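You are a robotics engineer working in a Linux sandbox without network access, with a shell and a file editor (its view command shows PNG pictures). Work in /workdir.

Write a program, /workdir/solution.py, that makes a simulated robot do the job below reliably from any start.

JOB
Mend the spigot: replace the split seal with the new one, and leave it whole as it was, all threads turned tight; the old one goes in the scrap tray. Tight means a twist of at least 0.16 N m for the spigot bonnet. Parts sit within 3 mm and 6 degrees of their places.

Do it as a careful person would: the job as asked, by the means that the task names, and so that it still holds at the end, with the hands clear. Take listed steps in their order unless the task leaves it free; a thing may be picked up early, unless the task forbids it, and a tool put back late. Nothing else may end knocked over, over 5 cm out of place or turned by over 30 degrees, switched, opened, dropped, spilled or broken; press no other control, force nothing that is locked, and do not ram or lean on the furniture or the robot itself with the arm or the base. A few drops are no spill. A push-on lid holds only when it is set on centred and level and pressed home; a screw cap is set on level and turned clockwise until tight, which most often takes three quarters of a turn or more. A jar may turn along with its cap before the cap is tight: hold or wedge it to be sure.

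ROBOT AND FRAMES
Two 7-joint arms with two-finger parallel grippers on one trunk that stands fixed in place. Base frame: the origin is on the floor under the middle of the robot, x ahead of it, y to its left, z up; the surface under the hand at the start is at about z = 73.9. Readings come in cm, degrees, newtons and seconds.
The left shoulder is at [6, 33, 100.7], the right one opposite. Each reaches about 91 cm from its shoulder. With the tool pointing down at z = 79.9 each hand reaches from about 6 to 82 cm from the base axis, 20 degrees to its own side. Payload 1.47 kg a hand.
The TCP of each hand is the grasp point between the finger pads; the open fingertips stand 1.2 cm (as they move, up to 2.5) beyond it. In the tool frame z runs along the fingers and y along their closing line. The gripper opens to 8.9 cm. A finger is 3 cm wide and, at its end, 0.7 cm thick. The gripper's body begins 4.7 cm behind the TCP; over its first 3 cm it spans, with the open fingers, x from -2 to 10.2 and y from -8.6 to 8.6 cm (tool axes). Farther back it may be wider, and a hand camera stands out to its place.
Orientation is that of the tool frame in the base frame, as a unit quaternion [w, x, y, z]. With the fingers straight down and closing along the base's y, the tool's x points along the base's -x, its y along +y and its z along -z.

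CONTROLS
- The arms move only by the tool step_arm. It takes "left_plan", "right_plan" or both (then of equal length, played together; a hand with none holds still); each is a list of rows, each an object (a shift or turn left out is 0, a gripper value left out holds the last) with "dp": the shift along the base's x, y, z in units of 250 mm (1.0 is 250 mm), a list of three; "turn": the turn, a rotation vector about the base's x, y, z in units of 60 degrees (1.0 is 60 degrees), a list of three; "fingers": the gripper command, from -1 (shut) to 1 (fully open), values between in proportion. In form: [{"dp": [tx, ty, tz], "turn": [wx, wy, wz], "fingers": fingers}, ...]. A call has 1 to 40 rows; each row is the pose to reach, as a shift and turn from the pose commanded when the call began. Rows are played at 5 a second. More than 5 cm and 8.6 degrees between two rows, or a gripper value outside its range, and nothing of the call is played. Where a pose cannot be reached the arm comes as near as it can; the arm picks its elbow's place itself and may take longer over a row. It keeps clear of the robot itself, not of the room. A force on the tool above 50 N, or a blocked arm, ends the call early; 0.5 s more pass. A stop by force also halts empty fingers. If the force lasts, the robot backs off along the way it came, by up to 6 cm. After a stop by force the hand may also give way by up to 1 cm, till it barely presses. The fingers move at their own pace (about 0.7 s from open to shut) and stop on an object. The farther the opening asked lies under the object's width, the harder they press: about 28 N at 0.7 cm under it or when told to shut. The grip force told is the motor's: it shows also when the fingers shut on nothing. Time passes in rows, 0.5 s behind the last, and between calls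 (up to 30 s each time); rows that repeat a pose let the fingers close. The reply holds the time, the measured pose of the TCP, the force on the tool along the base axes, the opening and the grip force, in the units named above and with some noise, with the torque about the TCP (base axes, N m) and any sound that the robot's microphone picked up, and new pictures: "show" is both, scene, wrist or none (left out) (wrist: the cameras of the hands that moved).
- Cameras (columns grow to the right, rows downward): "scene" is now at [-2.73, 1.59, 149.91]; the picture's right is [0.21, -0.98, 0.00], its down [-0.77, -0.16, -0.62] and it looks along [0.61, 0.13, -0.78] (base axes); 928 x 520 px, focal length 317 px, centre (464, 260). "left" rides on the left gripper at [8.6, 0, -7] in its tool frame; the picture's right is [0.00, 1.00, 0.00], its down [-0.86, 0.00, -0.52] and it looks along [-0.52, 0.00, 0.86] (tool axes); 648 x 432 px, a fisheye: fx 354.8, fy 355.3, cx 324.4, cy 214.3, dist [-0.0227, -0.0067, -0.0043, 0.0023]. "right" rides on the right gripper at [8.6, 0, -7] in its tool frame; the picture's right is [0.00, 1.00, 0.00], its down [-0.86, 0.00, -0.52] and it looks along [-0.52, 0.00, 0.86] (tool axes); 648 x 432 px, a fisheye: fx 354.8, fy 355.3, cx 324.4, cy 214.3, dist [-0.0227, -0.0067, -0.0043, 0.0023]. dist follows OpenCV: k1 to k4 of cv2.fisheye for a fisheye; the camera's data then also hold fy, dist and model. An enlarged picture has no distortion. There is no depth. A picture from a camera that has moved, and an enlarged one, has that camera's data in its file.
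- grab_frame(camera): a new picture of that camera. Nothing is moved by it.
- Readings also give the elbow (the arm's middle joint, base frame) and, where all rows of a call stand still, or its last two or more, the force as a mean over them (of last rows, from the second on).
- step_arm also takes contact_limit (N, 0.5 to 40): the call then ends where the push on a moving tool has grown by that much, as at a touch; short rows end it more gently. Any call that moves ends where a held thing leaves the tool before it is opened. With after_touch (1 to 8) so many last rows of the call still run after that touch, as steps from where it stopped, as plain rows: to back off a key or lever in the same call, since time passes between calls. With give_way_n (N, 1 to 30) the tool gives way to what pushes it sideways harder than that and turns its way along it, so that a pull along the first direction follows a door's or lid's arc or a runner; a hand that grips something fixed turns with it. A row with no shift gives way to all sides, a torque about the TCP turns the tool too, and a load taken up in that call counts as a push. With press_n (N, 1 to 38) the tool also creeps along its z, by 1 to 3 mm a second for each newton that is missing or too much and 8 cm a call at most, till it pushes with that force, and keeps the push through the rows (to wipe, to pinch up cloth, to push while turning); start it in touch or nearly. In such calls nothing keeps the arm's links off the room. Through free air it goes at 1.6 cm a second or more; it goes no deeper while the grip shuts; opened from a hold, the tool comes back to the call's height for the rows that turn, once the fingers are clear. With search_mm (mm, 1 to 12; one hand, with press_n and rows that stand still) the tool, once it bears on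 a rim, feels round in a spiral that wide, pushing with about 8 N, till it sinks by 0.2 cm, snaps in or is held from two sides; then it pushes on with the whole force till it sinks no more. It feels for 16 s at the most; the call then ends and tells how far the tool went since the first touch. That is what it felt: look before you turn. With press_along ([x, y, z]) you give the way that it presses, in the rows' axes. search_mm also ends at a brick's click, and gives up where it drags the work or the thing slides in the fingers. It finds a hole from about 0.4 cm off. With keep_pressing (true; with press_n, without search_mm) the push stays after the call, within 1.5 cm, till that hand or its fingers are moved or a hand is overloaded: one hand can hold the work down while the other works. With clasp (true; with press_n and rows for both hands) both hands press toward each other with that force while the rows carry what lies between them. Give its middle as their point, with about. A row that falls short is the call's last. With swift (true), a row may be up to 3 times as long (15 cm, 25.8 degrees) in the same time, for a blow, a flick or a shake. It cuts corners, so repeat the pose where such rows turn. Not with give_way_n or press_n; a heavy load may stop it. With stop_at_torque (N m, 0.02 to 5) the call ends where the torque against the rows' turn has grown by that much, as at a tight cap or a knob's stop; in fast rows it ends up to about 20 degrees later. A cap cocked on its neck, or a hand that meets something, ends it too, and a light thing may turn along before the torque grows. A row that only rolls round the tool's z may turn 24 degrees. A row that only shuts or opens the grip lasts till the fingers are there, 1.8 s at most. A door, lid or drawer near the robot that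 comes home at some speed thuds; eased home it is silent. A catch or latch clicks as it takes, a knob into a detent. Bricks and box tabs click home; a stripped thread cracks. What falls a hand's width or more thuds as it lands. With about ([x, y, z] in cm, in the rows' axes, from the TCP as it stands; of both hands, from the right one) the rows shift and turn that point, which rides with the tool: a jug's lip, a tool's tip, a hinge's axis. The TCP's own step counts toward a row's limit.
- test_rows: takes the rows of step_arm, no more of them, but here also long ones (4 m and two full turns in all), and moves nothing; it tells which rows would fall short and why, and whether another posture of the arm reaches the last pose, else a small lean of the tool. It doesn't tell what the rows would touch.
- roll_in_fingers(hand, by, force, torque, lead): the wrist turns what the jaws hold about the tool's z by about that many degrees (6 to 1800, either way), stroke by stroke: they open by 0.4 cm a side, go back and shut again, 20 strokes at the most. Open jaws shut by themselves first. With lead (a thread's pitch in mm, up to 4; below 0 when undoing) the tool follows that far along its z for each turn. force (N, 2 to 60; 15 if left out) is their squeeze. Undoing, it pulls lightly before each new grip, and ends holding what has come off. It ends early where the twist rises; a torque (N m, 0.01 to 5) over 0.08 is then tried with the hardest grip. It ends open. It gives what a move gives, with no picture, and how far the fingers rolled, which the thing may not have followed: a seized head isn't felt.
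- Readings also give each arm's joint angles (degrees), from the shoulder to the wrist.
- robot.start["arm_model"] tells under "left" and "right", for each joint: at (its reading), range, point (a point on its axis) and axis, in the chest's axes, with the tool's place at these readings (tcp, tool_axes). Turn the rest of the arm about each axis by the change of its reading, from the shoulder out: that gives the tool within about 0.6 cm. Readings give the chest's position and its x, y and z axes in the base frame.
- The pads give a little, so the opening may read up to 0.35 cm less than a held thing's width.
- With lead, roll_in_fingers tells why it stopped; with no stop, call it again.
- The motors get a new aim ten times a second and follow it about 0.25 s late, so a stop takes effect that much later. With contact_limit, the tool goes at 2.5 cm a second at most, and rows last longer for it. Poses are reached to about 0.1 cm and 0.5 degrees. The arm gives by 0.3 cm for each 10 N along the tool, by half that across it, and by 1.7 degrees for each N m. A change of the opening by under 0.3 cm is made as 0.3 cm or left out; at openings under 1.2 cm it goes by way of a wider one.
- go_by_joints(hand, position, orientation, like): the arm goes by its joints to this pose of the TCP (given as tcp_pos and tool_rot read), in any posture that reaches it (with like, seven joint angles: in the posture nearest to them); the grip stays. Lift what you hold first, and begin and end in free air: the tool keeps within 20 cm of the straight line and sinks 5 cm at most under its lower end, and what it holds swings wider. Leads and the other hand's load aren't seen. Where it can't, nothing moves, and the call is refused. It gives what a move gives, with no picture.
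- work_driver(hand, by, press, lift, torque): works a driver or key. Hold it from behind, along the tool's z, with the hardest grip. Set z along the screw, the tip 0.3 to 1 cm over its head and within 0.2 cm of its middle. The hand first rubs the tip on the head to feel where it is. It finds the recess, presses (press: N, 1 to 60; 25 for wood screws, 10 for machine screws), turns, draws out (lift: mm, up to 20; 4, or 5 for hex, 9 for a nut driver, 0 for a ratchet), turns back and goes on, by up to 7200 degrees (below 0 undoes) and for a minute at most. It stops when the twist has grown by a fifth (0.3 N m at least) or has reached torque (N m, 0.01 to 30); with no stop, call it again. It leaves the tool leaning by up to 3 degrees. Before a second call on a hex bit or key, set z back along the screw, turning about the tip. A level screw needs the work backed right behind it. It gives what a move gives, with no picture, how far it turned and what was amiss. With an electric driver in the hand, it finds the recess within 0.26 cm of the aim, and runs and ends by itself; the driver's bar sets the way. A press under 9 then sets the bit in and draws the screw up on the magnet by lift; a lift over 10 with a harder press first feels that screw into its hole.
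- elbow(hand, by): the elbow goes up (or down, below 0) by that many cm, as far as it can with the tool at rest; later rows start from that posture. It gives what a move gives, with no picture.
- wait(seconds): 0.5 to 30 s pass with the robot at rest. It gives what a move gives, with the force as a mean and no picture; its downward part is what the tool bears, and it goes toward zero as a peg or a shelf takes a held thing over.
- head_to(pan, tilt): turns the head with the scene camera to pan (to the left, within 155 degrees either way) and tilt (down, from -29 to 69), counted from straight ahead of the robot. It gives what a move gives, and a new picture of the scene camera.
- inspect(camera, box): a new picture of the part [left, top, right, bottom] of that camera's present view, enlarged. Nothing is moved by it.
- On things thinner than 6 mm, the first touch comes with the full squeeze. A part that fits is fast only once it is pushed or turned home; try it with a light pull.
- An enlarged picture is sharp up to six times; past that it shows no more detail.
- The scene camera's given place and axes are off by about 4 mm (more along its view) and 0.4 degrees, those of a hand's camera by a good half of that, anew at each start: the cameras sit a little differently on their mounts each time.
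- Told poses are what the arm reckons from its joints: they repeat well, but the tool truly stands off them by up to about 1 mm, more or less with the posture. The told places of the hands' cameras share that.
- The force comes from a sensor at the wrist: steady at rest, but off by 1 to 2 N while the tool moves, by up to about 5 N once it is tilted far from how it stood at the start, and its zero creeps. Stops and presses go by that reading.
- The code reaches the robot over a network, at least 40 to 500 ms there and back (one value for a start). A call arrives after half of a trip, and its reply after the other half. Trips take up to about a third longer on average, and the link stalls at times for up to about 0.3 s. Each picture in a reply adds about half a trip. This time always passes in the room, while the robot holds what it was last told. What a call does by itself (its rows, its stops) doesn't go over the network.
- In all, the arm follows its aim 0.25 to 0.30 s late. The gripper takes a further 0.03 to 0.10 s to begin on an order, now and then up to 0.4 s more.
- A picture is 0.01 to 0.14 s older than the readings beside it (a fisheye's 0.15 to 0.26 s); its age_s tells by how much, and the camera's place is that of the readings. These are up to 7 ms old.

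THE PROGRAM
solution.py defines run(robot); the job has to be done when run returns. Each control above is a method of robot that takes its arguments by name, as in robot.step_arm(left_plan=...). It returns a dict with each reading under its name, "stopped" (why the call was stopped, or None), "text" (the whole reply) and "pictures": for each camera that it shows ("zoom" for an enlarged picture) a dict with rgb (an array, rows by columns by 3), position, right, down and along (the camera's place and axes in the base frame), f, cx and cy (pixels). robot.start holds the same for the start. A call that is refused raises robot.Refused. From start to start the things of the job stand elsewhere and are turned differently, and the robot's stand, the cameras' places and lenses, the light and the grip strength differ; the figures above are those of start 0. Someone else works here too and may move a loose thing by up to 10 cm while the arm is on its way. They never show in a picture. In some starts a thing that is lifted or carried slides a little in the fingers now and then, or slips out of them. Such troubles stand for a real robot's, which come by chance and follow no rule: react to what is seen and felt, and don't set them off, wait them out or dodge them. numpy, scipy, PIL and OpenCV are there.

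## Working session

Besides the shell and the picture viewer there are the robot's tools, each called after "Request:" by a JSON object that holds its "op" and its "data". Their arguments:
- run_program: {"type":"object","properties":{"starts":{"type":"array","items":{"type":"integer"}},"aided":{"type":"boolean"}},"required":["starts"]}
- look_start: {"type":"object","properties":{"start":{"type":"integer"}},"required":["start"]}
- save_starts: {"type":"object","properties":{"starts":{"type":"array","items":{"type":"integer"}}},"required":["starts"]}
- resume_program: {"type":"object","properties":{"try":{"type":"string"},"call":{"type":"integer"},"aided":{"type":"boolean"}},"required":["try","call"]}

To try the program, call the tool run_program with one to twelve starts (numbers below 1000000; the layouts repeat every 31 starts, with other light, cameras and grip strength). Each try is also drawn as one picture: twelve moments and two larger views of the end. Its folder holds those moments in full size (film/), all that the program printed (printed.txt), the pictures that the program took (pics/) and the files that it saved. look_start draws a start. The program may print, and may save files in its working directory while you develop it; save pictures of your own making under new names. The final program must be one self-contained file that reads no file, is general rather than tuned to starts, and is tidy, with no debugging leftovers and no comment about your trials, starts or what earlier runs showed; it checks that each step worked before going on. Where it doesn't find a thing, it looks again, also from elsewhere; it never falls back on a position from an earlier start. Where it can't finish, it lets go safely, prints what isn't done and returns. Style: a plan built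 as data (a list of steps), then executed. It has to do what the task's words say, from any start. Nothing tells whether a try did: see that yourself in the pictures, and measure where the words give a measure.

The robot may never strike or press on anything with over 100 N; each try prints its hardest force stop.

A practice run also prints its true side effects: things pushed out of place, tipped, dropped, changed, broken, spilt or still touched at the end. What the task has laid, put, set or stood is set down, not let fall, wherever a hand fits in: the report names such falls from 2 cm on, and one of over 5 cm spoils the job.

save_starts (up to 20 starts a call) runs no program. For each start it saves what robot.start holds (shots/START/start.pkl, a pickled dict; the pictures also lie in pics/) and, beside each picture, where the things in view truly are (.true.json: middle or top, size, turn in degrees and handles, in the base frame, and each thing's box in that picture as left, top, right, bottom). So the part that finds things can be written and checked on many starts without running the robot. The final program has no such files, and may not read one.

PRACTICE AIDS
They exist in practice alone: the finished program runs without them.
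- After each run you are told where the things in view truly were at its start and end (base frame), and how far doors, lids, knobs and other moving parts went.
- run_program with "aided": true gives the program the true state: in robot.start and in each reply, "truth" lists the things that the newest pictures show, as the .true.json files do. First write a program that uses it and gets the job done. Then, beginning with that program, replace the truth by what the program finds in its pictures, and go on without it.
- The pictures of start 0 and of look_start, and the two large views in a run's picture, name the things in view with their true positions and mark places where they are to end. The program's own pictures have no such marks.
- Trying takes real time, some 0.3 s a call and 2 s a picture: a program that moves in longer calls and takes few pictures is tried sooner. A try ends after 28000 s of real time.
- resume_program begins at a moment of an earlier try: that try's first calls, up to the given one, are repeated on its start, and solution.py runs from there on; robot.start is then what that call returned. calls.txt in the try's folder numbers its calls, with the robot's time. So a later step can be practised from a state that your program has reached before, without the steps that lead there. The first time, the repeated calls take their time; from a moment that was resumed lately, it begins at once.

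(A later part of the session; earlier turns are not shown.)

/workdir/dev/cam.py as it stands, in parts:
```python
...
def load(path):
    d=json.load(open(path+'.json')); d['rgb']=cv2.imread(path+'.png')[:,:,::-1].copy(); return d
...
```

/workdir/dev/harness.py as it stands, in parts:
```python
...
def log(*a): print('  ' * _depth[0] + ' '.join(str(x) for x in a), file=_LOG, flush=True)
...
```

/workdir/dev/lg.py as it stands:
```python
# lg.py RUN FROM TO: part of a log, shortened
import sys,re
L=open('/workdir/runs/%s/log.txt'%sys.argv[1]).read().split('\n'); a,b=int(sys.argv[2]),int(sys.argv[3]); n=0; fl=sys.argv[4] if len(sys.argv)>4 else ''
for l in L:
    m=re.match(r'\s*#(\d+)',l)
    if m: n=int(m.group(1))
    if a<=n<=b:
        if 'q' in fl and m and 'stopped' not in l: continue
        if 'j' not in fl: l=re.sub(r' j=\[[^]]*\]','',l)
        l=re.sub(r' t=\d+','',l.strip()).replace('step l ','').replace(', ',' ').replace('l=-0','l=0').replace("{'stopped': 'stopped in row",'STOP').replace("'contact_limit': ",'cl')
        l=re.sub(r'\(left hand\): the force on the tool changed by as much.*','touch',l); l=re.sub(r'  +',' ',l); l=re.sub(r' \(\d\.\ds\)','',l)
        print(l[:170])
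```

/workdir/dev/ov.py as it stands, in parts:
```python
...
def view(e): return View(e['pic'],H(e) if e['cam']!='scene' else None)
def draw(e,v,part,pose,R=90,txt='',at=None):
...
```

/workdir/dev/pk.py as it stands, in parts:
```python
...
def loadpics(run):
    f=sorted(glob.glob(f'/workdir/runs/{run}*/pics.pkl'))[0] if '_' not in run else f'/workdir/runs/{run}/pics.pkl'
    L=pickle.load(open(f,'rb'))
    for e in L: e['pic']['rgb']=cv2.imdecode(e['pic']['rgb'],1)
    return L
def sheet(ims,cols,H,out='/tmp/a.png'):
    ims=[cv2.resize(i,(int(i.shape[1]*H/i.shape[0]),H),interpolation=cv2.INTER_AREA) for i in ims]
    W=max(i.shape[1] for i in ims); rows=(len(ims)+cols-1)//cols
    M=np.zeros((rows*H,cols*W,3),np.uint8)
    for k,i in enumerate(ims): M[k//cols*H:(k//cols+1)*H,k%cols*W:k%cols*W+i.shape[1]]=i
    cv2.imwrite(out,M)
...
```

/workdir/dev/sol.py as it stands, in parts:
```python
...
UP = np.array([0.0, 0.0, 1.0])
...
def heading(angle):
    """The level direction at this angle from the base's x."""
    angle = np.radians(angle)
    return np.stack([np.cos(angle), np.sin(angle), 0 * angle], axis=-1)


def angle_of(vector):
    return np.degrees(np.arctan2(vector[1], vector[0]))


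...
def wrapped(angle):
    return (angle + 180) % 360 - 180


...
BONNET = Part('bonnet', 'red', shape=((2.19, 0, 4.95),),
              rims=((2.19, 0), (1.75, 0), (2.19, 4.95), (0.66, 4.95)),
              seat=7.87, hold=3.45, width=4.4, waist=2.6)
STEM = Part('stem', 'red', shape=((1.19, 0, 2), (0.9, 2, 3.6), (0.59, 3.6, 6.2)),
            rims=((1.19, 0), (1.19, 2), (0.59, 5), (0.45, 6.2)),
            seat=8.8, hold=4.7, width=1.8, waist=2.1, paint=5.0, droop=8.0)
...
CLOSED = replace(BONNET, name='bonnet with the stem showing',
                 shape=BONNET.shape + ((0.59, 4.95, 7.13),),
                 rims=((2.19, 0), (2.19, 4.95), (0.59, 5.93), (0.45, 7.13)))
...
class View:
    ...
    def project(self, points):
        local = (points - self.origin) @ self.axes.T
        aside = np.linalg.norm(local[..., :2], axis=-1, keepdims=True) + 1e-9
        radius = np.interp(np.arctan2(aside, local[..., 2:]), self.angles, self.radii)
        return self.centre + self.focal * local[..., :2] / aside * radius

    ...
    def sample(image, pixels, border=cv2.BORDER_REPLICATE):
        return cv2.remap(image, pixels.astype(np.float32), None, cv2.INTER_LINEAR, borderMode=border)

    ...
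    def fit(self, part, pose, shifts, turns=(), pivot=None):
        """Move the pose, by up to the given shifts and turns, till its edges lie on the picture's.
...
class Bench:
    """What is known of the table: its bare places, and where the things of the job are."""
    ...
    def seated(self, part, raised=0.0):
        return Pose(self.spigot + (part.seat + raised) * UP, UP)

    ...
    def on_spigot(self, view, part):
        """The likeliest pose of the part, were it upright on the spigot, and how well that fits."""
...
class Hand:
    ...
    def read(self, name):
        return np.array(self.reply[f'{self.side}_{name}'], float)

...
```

```bash
cd /workdir && python dev/lg.py 016_start1 63 72 | cut -c1-120; echo; python dev/lg.py 016_start1 190 202 j; grep -a "roll" runs/016_start1/log.txt | sed 's/.*{.by/by/' ; python dev/lg.py 016_start8 86 101 q; python dev/lg.py 016_start8 132 145
```

```text
#63 p=[70.07 10.02 85.38] y=90 l=0 F=[0.2 0.1 -0.2] T=0.00 o=4.48 {cl6}
#64 look left
#65 p=[70.04 9.99 85.46] y=90 l=0 F=[-1.9 -0.3 2.2] T=-0.01 o=1.55
> pull_off left
#66 p=[70.04 9.99 85.46] y=90 l=0 F=[-1.9 -0.9 2.5] T=-0.01 o=1.55
#67 p=[70.05 9.99 85.46] y=90 l=0 F=[-1.6 -0.9 -5.5] T=0.00 o=1.55
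#68 p=[70.04 10.07 85.95] y=90 l=0 F=[-0.4 0.1 -6.2] T=0.00 o=1.55
#69 p=[70.06 10.03 86.56] y=90 l=0 F=[-0.4 0.4 -6.3] T=0.00 o=1.55
#70 p=[70.11 10.0 87.28] y=90 l=0 F=[0.4 -0.5 -0.5] T=-0.01 o=1.55
#71 p=[70.14 10.08 87.57] y=90 l=0 F=[0.6 0.1 0.3] T=0.01 o=1.55
#72 p=[70.12 10.02 87.87] y=90 l=0 F=[0.3 0.0 -0.2] T=0.00 o=1.55

#190 p=[70.01 10.04 93.45] y=90 l=0 F=[0.6 0.4 0.0] T=0.01 o=4.40 j=[28 49 -17 51 13 81 -75]
#191 p=[70.01 10.04 93.45] y=90 l=0 F=[0.6 0.3 0.1] T=0.01 o=4.40 j=[28 49 -17 51 13 81 -75]
#192 p=[69.99 10.03 88.5] y=90 l=0 F=[0.4 0.7 0.3] T=0.01 o=4.40 j=[29 50 -16 59 13 73 -76] {cl4}
#193 p=[69.96 9.98 86.29] y=90 l=0 F=[1.1 -0.4 0.2] T=-0.02 o=4.40 j=[29 50 -16 61 13 70 -76] {cl4} STOP 12 touch
= lower_on (left [0.6 0.3 0.1])
#194 roll l p=[70.0 10.03 85.45] y=360 l=0 F=[0.4 0.7 0.4] T=0.00 o=6.48 j=[5 52 25 63 -21 69 -151] {'by': 1800 'lead': 3 'force': 30 'torque': 0.3} {'fingers rolled': 99
#195 roll l p=[69.91 10.08 85.47] y=139 l=1 F=[0.5 0.9 0.0] T=-0.01 o=6.57 j=[18 49 3 64 -2 67 -21] {'by': 1800 'lead': 3 'force': 30 'torque': 0.3} {'stopped': 'the twis
#196 p=[69.91 10.08 85.46] y=139 l=1 F=[0.5 0.9 0.0] T=0.00 o=8.88 j=[18 49 3 64 -2 67 -21]
#197 p=[69.93 10.09 88.48] y=139 l=1 F=[0.5 0.8 -0.1] T=-0.01 o=8.88 j=[18 48 3 61 -2 71 -21]
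> gauge bonnet
#198 p=[69.94 10.09 88.48] y=139 l=1 F=[0.7 0.6 -0.2] T=-0.01 o=6.96 j=[18 48 3 61 -2 71 -21]
#199 p=[69.92 10.09 92.51] y=139 l=1 F=[0.3 0.8 0.0] T=-0.01 o=6.96 j=[18 47 3 56 -2 77 -21]
#200 p=[69.99 10.07 92.48] y=90 l=0 F=[0.2 0.8 0.0] T=0.00 o=6.96 j=[14 48 11 54 -8 78 -67]
#201 p=[70.03 10.03 90.2] y=90 l=0 F=[0.4 0.8 -0.3] T=0.00 o=6.96 j=[14 49 11 56 -8 76 -67]
#202 look left
= on_spigot bonnet (P([69.9 10.05 81.55] [0. 0. 1.]) 0.83) err [-0.1 0.05 -0.37] tilt 0
= gauge (P([69.9 10.05 81.55] [0. 0. 1.]) 0.34) err [-0.1 0.05 -0.37] tilt 0
> grip_fitted bonnet
> gauge bonnet
by': -1800, 'lead': -3, 'force': 30} {'fingers rolled': -791.0, 'strokes': 6}
by': -1800, 'lead': -3, 'force': 30} {'stopped': 'it has come off its thread and is still held', 'fingers rolled': -350.0, 'strokes': 3}
by': 1800, 'lead': 3, 'force': 30, 'torque': 0.3} {'fingers rolled': 990.0, 'strokes': 7}
by': 1800, 'lead': 3, 'force': 30, 'torque': 0.3} {'stopped': 'the twist at the wrist rose to the torque asked for', 'fingers rolled': 87.0, 'strokes': 3}
by': -1800, 'lead': -3, 'force': 30} {'fingers rolled': -960.0, 'strokes': 6}
by': -1800, 'lead': -3, 'force': 30} {'stopped': 'it has come off its thread and is still held', 'fingers rolled': -180.0, 'strokes': 2}
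by': 1800, 'lead': 3, 'force': 30, 'torque': 0.3} {'fingers rolled': 1000.0, 'strokes': 7}
by': 1800, 'lead': 3, 'force': 30, 'torque': 0.3} {'stopped': 'the twist at the wrist rose to the torque asked for', 'fingers rolled': 85.0, 'strokes': 3}
= recognise new seal P([62.65 -3.49 74. ] [0. 0. 1.]) err [-0.05 0.11 0. ] tilt 0
= locate P([62.65 -3.49 74. ] [0. 0. 1.]) err [-0.05 0.11 0. ] tilt 0
= choose_grip new seal C(0.0 left S([62.65 -3.49 79.1 ] y90 l0) w1.5)
= recognise new seal P([62.6 -3.54 74. ] [0. 0. 1.]) err [-0.1 0.06 0. ] tilt 0
> close_on left new seal P([62.6 -3.54 74. ] [0. 0. 1.]) C(0.0 left S([62.6 -3.54 79.1 ] y90 l0) w1.5)
!! close_on Setback the new seal was not where the fingers went
> fit_seal new seal
> lower_on new seal 9.05 8.45
> fetch new seal
> pick new seal
> locate new seal
= choose_grip new seal C(0.0 left S([62.6 -3.54 79.1 ] y90 l0) w1.5)
= recognise new seal P([58.06 -7.81 74. ] [0. 0. 1.]) err [-0.14 -0.01 0. ] tilt 0
= locate P([58.06 -7.81 74. ] [0. 0. 1.]) err [-0.14 -0.01 0. ] tilt 0
= choose_grip new seal C(0.0 left S([58.06 -7.81 79.1 ] y90 l0) w1.5)
= recognise new seal P([58.06 -7.81 74. ] [0. 0. 1.]) err [-0.14 -0.01 0. ] tilt 0
> close_on left new seal P([58.06 -7.81 74. ] [0. 0. 1.]) C(0.0 left S([58.06 -7.81 79.1 ] y90 l0) w1.5)
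= measure_load new seal (P([-0.13 0. 5.31] [-0.02 0. -1. ]) 0.53) err [ 0. 0.21 -0.33] tilt 2
= pick left
= fetch left
> follow_slide left
= measure_load new seal (P([-0.12 0. 5.33] [-0.03 0. -1. ]) 0.64) err [-0.09 0.24 -0.29] tilt 2
#132 p=[47.97 9.92 78.73] y=90 l=0 F=[0.3 -0.1 0.6] T=0.00 o=1.80
#133 look left
= measure_load stem (P([ 0.02 -0. 4.55] [ 0.03 0. -1. ]) 0.63) err [-0.03 -0.18 0.17] tilt 0
= pick left
= fetch left
#134 p=[47.92 9.92 90.73] y=90 l=0 F=[0.0 0.1 0.0] T=-0.01 o=1.80
#135 p=[60.02 20.05 91.09] y=90 l=0 F=[0.7 0.1 -0.1] T=-0.01 o=1.80
> follow_slide left
#136 look left
= measure_load stem (P([0.02 0. 4.58] [ 0.03 0. -1. ]) 0.70) err [ 0.02 -0.15 0.11] tilt 0
#137 look left
= measure_load stem (P([-0.06 -0. 4.74] [ 0.01 0. -1. ]) 0.72) err [ 0.02 -0.01 -0.05] tilt 0
#138 p=[59.88 19.92 90.18] y=90 l=0 F=[0.3 0.0 0.1] T=-0.01 o=1.80
#139 p=[60.0 20.0 90.16] y=90 l=0 F=[0.1 -0.1 0.1] T=-0.01 o=1.80
#140 p=[59.99 20.0 90.17] y=90 l=0 F=[0.0 -0.1 0.2] T=-0.01 o=1.80
#141 p=[59.95 19.95 88.37] y=90 l=0 F=[1.7 0.0 -0.5] T=0.00 o=1.80 {cl4} STOP 9 touch
#142 p=[60.05 19.77 87.42] y=91 l=0 F=[0.9 1.8 6.6] T=-0.01 o=1.80 {'press_n': 9 'search_mm': 5} {'the left tool went since the first touch': [0.02 -0.16 -0.08]}
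= lower_on (left [ 0. -0.1 0.2])
#143 p=[60.02 19.78 87.43] y=91 l=0 F=[2.4 1.1 3.5] T=0.00 o=1.80
#144 p=[59.97 19.8 87.46] y=91 l=0 F=[2.7 1.7 1.0] T=-0.02 o=1.80
#145 p=[59.97 19.8 87.46] y=91 l=0 F=[2.6 1.7 1.5] T=-0.02 o=1.80
```

```bash
cd /workdir/dev && cat > t1.py <<'E'
from ov import *
ims=[]
for run,n,part in (('016_start0',141,STEM),('016_start1',202,BONNET),('016_start1',203,BONNET)):
    L={e['n']:e for e in loadpics(run)}; e=L[n]; b=Bench(); b.spigot=e['spigot']; v=view(e); pose,sc=b.on_spigot(v,part)
    ims.append(draw(e,v,part,pose,100,'%.2f'%sc))
    if part is BONNET:
        for P in (BONNET,CLOSED): print(n,[(round(v.fit(P,b.seated(P,r),[0.01*UP])[1],2)) for r in np.arange(-0.5,0.55,0.1)])
sheet(ims,3,400)
E
python t1.py && echo ok; python lg.py 016_start15 70 100 qj
```

```text
202 [np.float32(0.52), np.float32(0.56), np.float32(0.56), np.float32(0.51), np.float32(0.46), np.float32(0.42), np.float32(0.4), np.float32(0.38), np.float32(0.36), np.float32(0.34), np.float32(0.33)]
202 [np.float32(0.53), np.float32(0.63), np.float32(0.66), np.float32(0.58), np.float32(0.49), np.float32(0.43), np.float32(0.39), np.float32(0.37), np.float32(0.36), np.float32(0.35), np.float32(0.35)]
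203 [np.float32(0.47), np.float32(0.49), np.float32(0.53), np.float32(0.63), np.float32(0.7), np.float32(0.68), np.float32(0.57), np.float32(0.49), np.float32(0.45), np.float32(0.43), np.float32(0.41)]
203 [np.float32(0.46), np.float32(0.49), np.float32(0.52), np.float32(0.62), np.float32(0.73), np.float32(0.71), np.float32(0.58), np.float32(0.48), np.float32(0.43), np.float32(0.4), np.float32(0.39)]
ok
> scrap split seal
> set_down left .
= choose_tray_stance split seal C(1.9 left S([ 62.64 -11.13 79.65] y180 l12) w1.5)
= choose_tray_stance split seal C(1.2 left S([ 62.28 -10.88 79.65] y180 l12) w1.5)
#83 p=[62.31 -10.91 79.56] y=180 l=12 F=[0.3 -0.5 0.2] T=0.01 o=1.52 j=[30 55 17 67 -28 53 54] {cl3} STOP 9 touch
= set_down True
> locate split seal
= choose_grip split seal C(1.8 right S([ 63.36 -10.91 79.69] y180 l0) w1.5)
= recognise split seal P([ 63.64 -10.83 74.45] [0. 0. 1.]) err [ 0.34 -0.03 0.05] tilt 0
= locate P([ 63.64 -10.83 74.45] [0. 0. 1.]) err [ 0.34 -0.03 0.05] tilt 0
> fit_seal new seal
> lower_on new seal 9.05 8.45
> fetch new seal
> pick new seal
> locate new seal
= choose_grip new seal C(9.6 right S([71.48 -0.44 77.17] y90 l-28) w2.5)
= on_spigot new seal (None 0)
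= recognise new seal P([71.56 -0.02 74. ] [0. 0. 1.]) err [-0.14 -0.02 0. ] tilt 0
= locate P([71.56 -0.02 74. ] [0. 0. 1.]) err [-0.14 -0.02 0. ] tilt 0
= choose_grip new seal C(9.6 right S([71.56 -0.58 77.17] y90 l-28) w2.5)
= on_spigot new seal (None 0)
= recognise new seal P([71.55 -0.08 74. ] [0. 0. 1.]) err [-0.15 -0.08 0. ] tilt 0
> close_on right new seal P([71.55 -0.08 74. ] [0. 0. 1.]) C(9.6 right S([71.55 -0.64 77.17] y90 l-28) w2.5)
= measure_load new seal (P([ 1.65 -0. 2.87] [-0.62 -0. -0.79]) 0.38) err [-0.03 -0.36 -0.17] tilt 0
= pick right
> set_down right .
= choose_spot new seal C(3.0 right S([48. -2.51 77.16] y90 l-28) w2.5)
= choose_spot new seal C(3.0 right S([48. -2.51 77.16] y90 l-28) w2.5)
```

View /tmp/a.png

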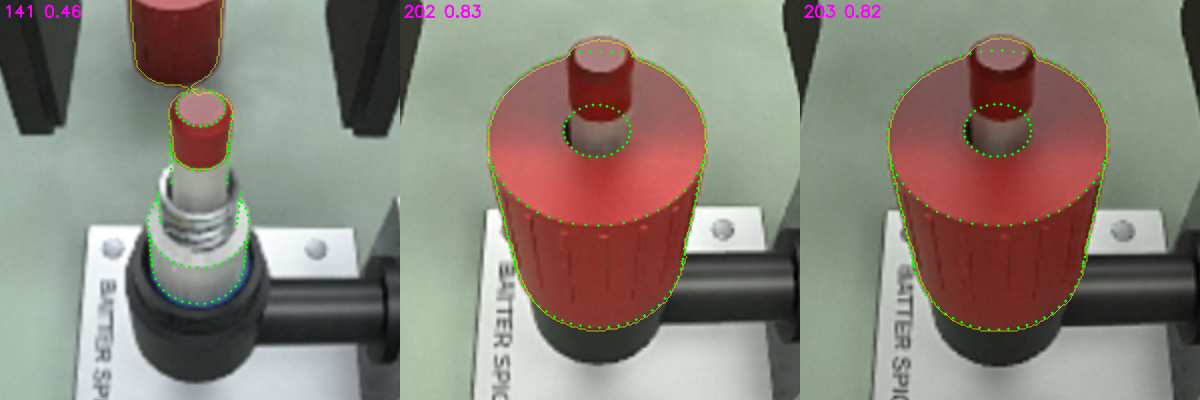

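```bash
cd /workdir && python dev/lg.py 016_start15 72 80 j | cut -c1-130; for s in 0 1 2 3 4 7 8 10 15 18 21; do python - <<E
import re,numpy as np
J=[eval(m) for m in re.findall(r'(?:step|roll) . .* j=(\[[^\]]*\])',open('runs/016_start$s/log.txt').read())]
J=np.array(J); print($s,J.min(0),J.max(0))
E
done; python - <<'E'
import pickle
s=pickle.load(open('/workdir/shots/0/start.pkl','rb'))
print(s['arm_model']['left']['range'], s['arm_model']['right']['range'])
E
```

```text
#72 p=[64.98 9.84 90.07] y=90 l=0 F=[0.1 -0.6 0.0] T=-0.01 o=1.52 j=[159 -68 -96 74 -67 91 -38]
> scrap split seal
> set_down left .
= choose_tray_stance split seal C(1.9 left S([ 62.64 -11.13 79.65] y180 l12) w1.5)
#73 p=[63.27 -5.44 90.15] y=156 l=9 F=[-0.3 0.0 -0.3] T=0.01 o=1.52 j=[175 -76 -89 68 -83 89 40]
#74 p=[63.28 -5.41 90.05] y=156 l=9 F=[-0.1 -0.5 -0.1] T=0.01 o=1.52 j=[175 -76 -89 68 -83 89 40]
#75 p=[49.96 38.39 103.89] y=200 l=1 F=[0.4 -0.8 0.0] T=0.00 o=1.52 j=[102 -70 -60 108 -61 109 60]
#76 p=[47.96 44.99 106.01] y=206 l=0 F=[0.2 -0.8 0.2] T=0.00 o=1.52 j=[95 -70 -57 104 -60 114 58]
#77 go_b l p=[47.97 44.98 105.98] y=206 l=0 F=[0.1 -0.2 0.5] T=0.01 o=1.52 j=[-16 -8 0 111 0 78 10] {'position': [47.96 44.99 106.
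#78 p=[59.69 -0.0 90.1] y=185 l=10 F=[0.1 -0.4 0.2] T=0.02 o=1.52 j=[18 30 20 91 -19 54 50]
#79 p=[62.6 -11.13 86.1] y=180 l=12 F=[0.2 -0.4 0.5] T=0.00 o=1.52 j=[29 51 19 63 -26 60 52]
#80 look left
= choose_tray_stance split seal C(1.2 left S([ 62.28 -10.88 79.65] y180 l12) w1.5)
0 [ -18   -9  -66   71  -28   35 -169] [ 59  53  37 128  47  83 168]
1 [ -17  -18  -68   38  -25   38 -160] [ 53  63  31 116  56  91 166]
2 [ -14  -16 -119   54  -18   25 -154] [ 93  65  26 116  65  92 165]
3 [ -27  -13  -20   89  -20   32 -173] [ 31  39  35 137  10  78 160]
4 [ -19  -10  -79   63  -22   37 -157] [ 49  64  29 118  62  92 164]
7 [ -12  -16  -71   57  -22   36 -150] [ 72  64  32 120  48  82 170]
8 [ -18  -11  -94   65  -17   36 -173] [ 78  65  32 126  65  92 175]
10 [ -18  -16  -75   72  -28   35 -170] [ 65  58  37 128  55  87 167]
15 [ -18  -76 -130   57  -83   35 -163] [175  64  37 126  67 114 156]
18 [ -20  -21  -73   72  -29   34 -170] [ 79  57  38 134  54  86 167]
21 [   0  -11  -37   89  -26   34 -170] [ 59  35  42 128  17  78 169]
[[-175.0, 175.0], [-116.0, 118.0], [-175.0, 175.0], [-3.0, 181.0], [-175.0, 175.0], [-95.0, 178.0], [-175.0, 175.0]] [[-175.0, 175.0], [-116.0, 118.0], [-175.0, 175.0], [-3.0, 181.0], [-175.0, 175.0], [-95.0, 178.0], [-175.0, 175.0]]
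```

```bash
cd /workdir/dev && cat > t2.py <<'E'
from ov import *
around=heading(np.arange(0,360,5.0))
for s in (0,1,2,3,7,13,18,21):
    L=[e for e in loadpics('016_start%d'%s)]; S=L[-1]['spigot']; V=[]
    for e in L:
        if e['tag']=='measure': e['mount']=np.zeros(6); V.append(view(e))
    out=''
    for h in (4.5,5.0,5.5,6.0,6.5):
      for sub in (V[1:5],V[1:6]):
        ring=S+h*UP+np.array([3.3,4.2])[:,None,None]*around
        p=np.max([v.sample(v.light,v.project(ring)).mean(axis=0) for v in sub],axis=0)
        w=(p.max()-p)**4
        out+=' %4.0f/%3.0f'%(wrapped(5*np.argmin(ndimage.uniform_filter1d(p,9,mode='wrap'))),angle_of(w@around))
      out+=' |'
    print(s,out)
E
python t2.py
```

```text
0    10/  0   10/  3 |    5/  2    5/  1 |    5/  2    5/  2 |    5/  0    0/ -0 |    5/  2    5/  0 |
1     5/  1    5/ -0 |    5/  2    5/  2 |    5/  3    5/  3 |   10/  7   10/  6 |   10/ 10   10/ 11 |
2    10/  4   10/  4 |    5/  1    5/  1 |   10/  5   10/  5 |   10/  8   10/  7 |   10/  7   10/  6 |
3    10/  3   10/  3 |    5/ -1    5/ -2 |    0/ -2    0/ -2 |    5/ -1    5/ -2 |    5/  2    5/ -1 |
7     5/  2    5/  2 |    5/  4    5/  4 |    0/ 10    0/ 10 |   -5/ 10   60/ 13 |   60/ 15   60/ 18 |
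13    -5/ 12   -5/ 13 |    0/  7    0/  7 |    5/  6    5/  6 |   10/ 16   10/ 19 |   15/ 22   15/ 22 |
18    10/  0   10/  3 |    5/  1    5/ -0 |    5/  3    5/  2 |    5/  1    0/ -0 |    5/  3    5/  1 |
21    10/ 11   10/ 12 |   10/ 12   10/ 12 |    0/  8    0/  8 |    5/  7    5/  6 |   10/ 19  130/ 23 |
```

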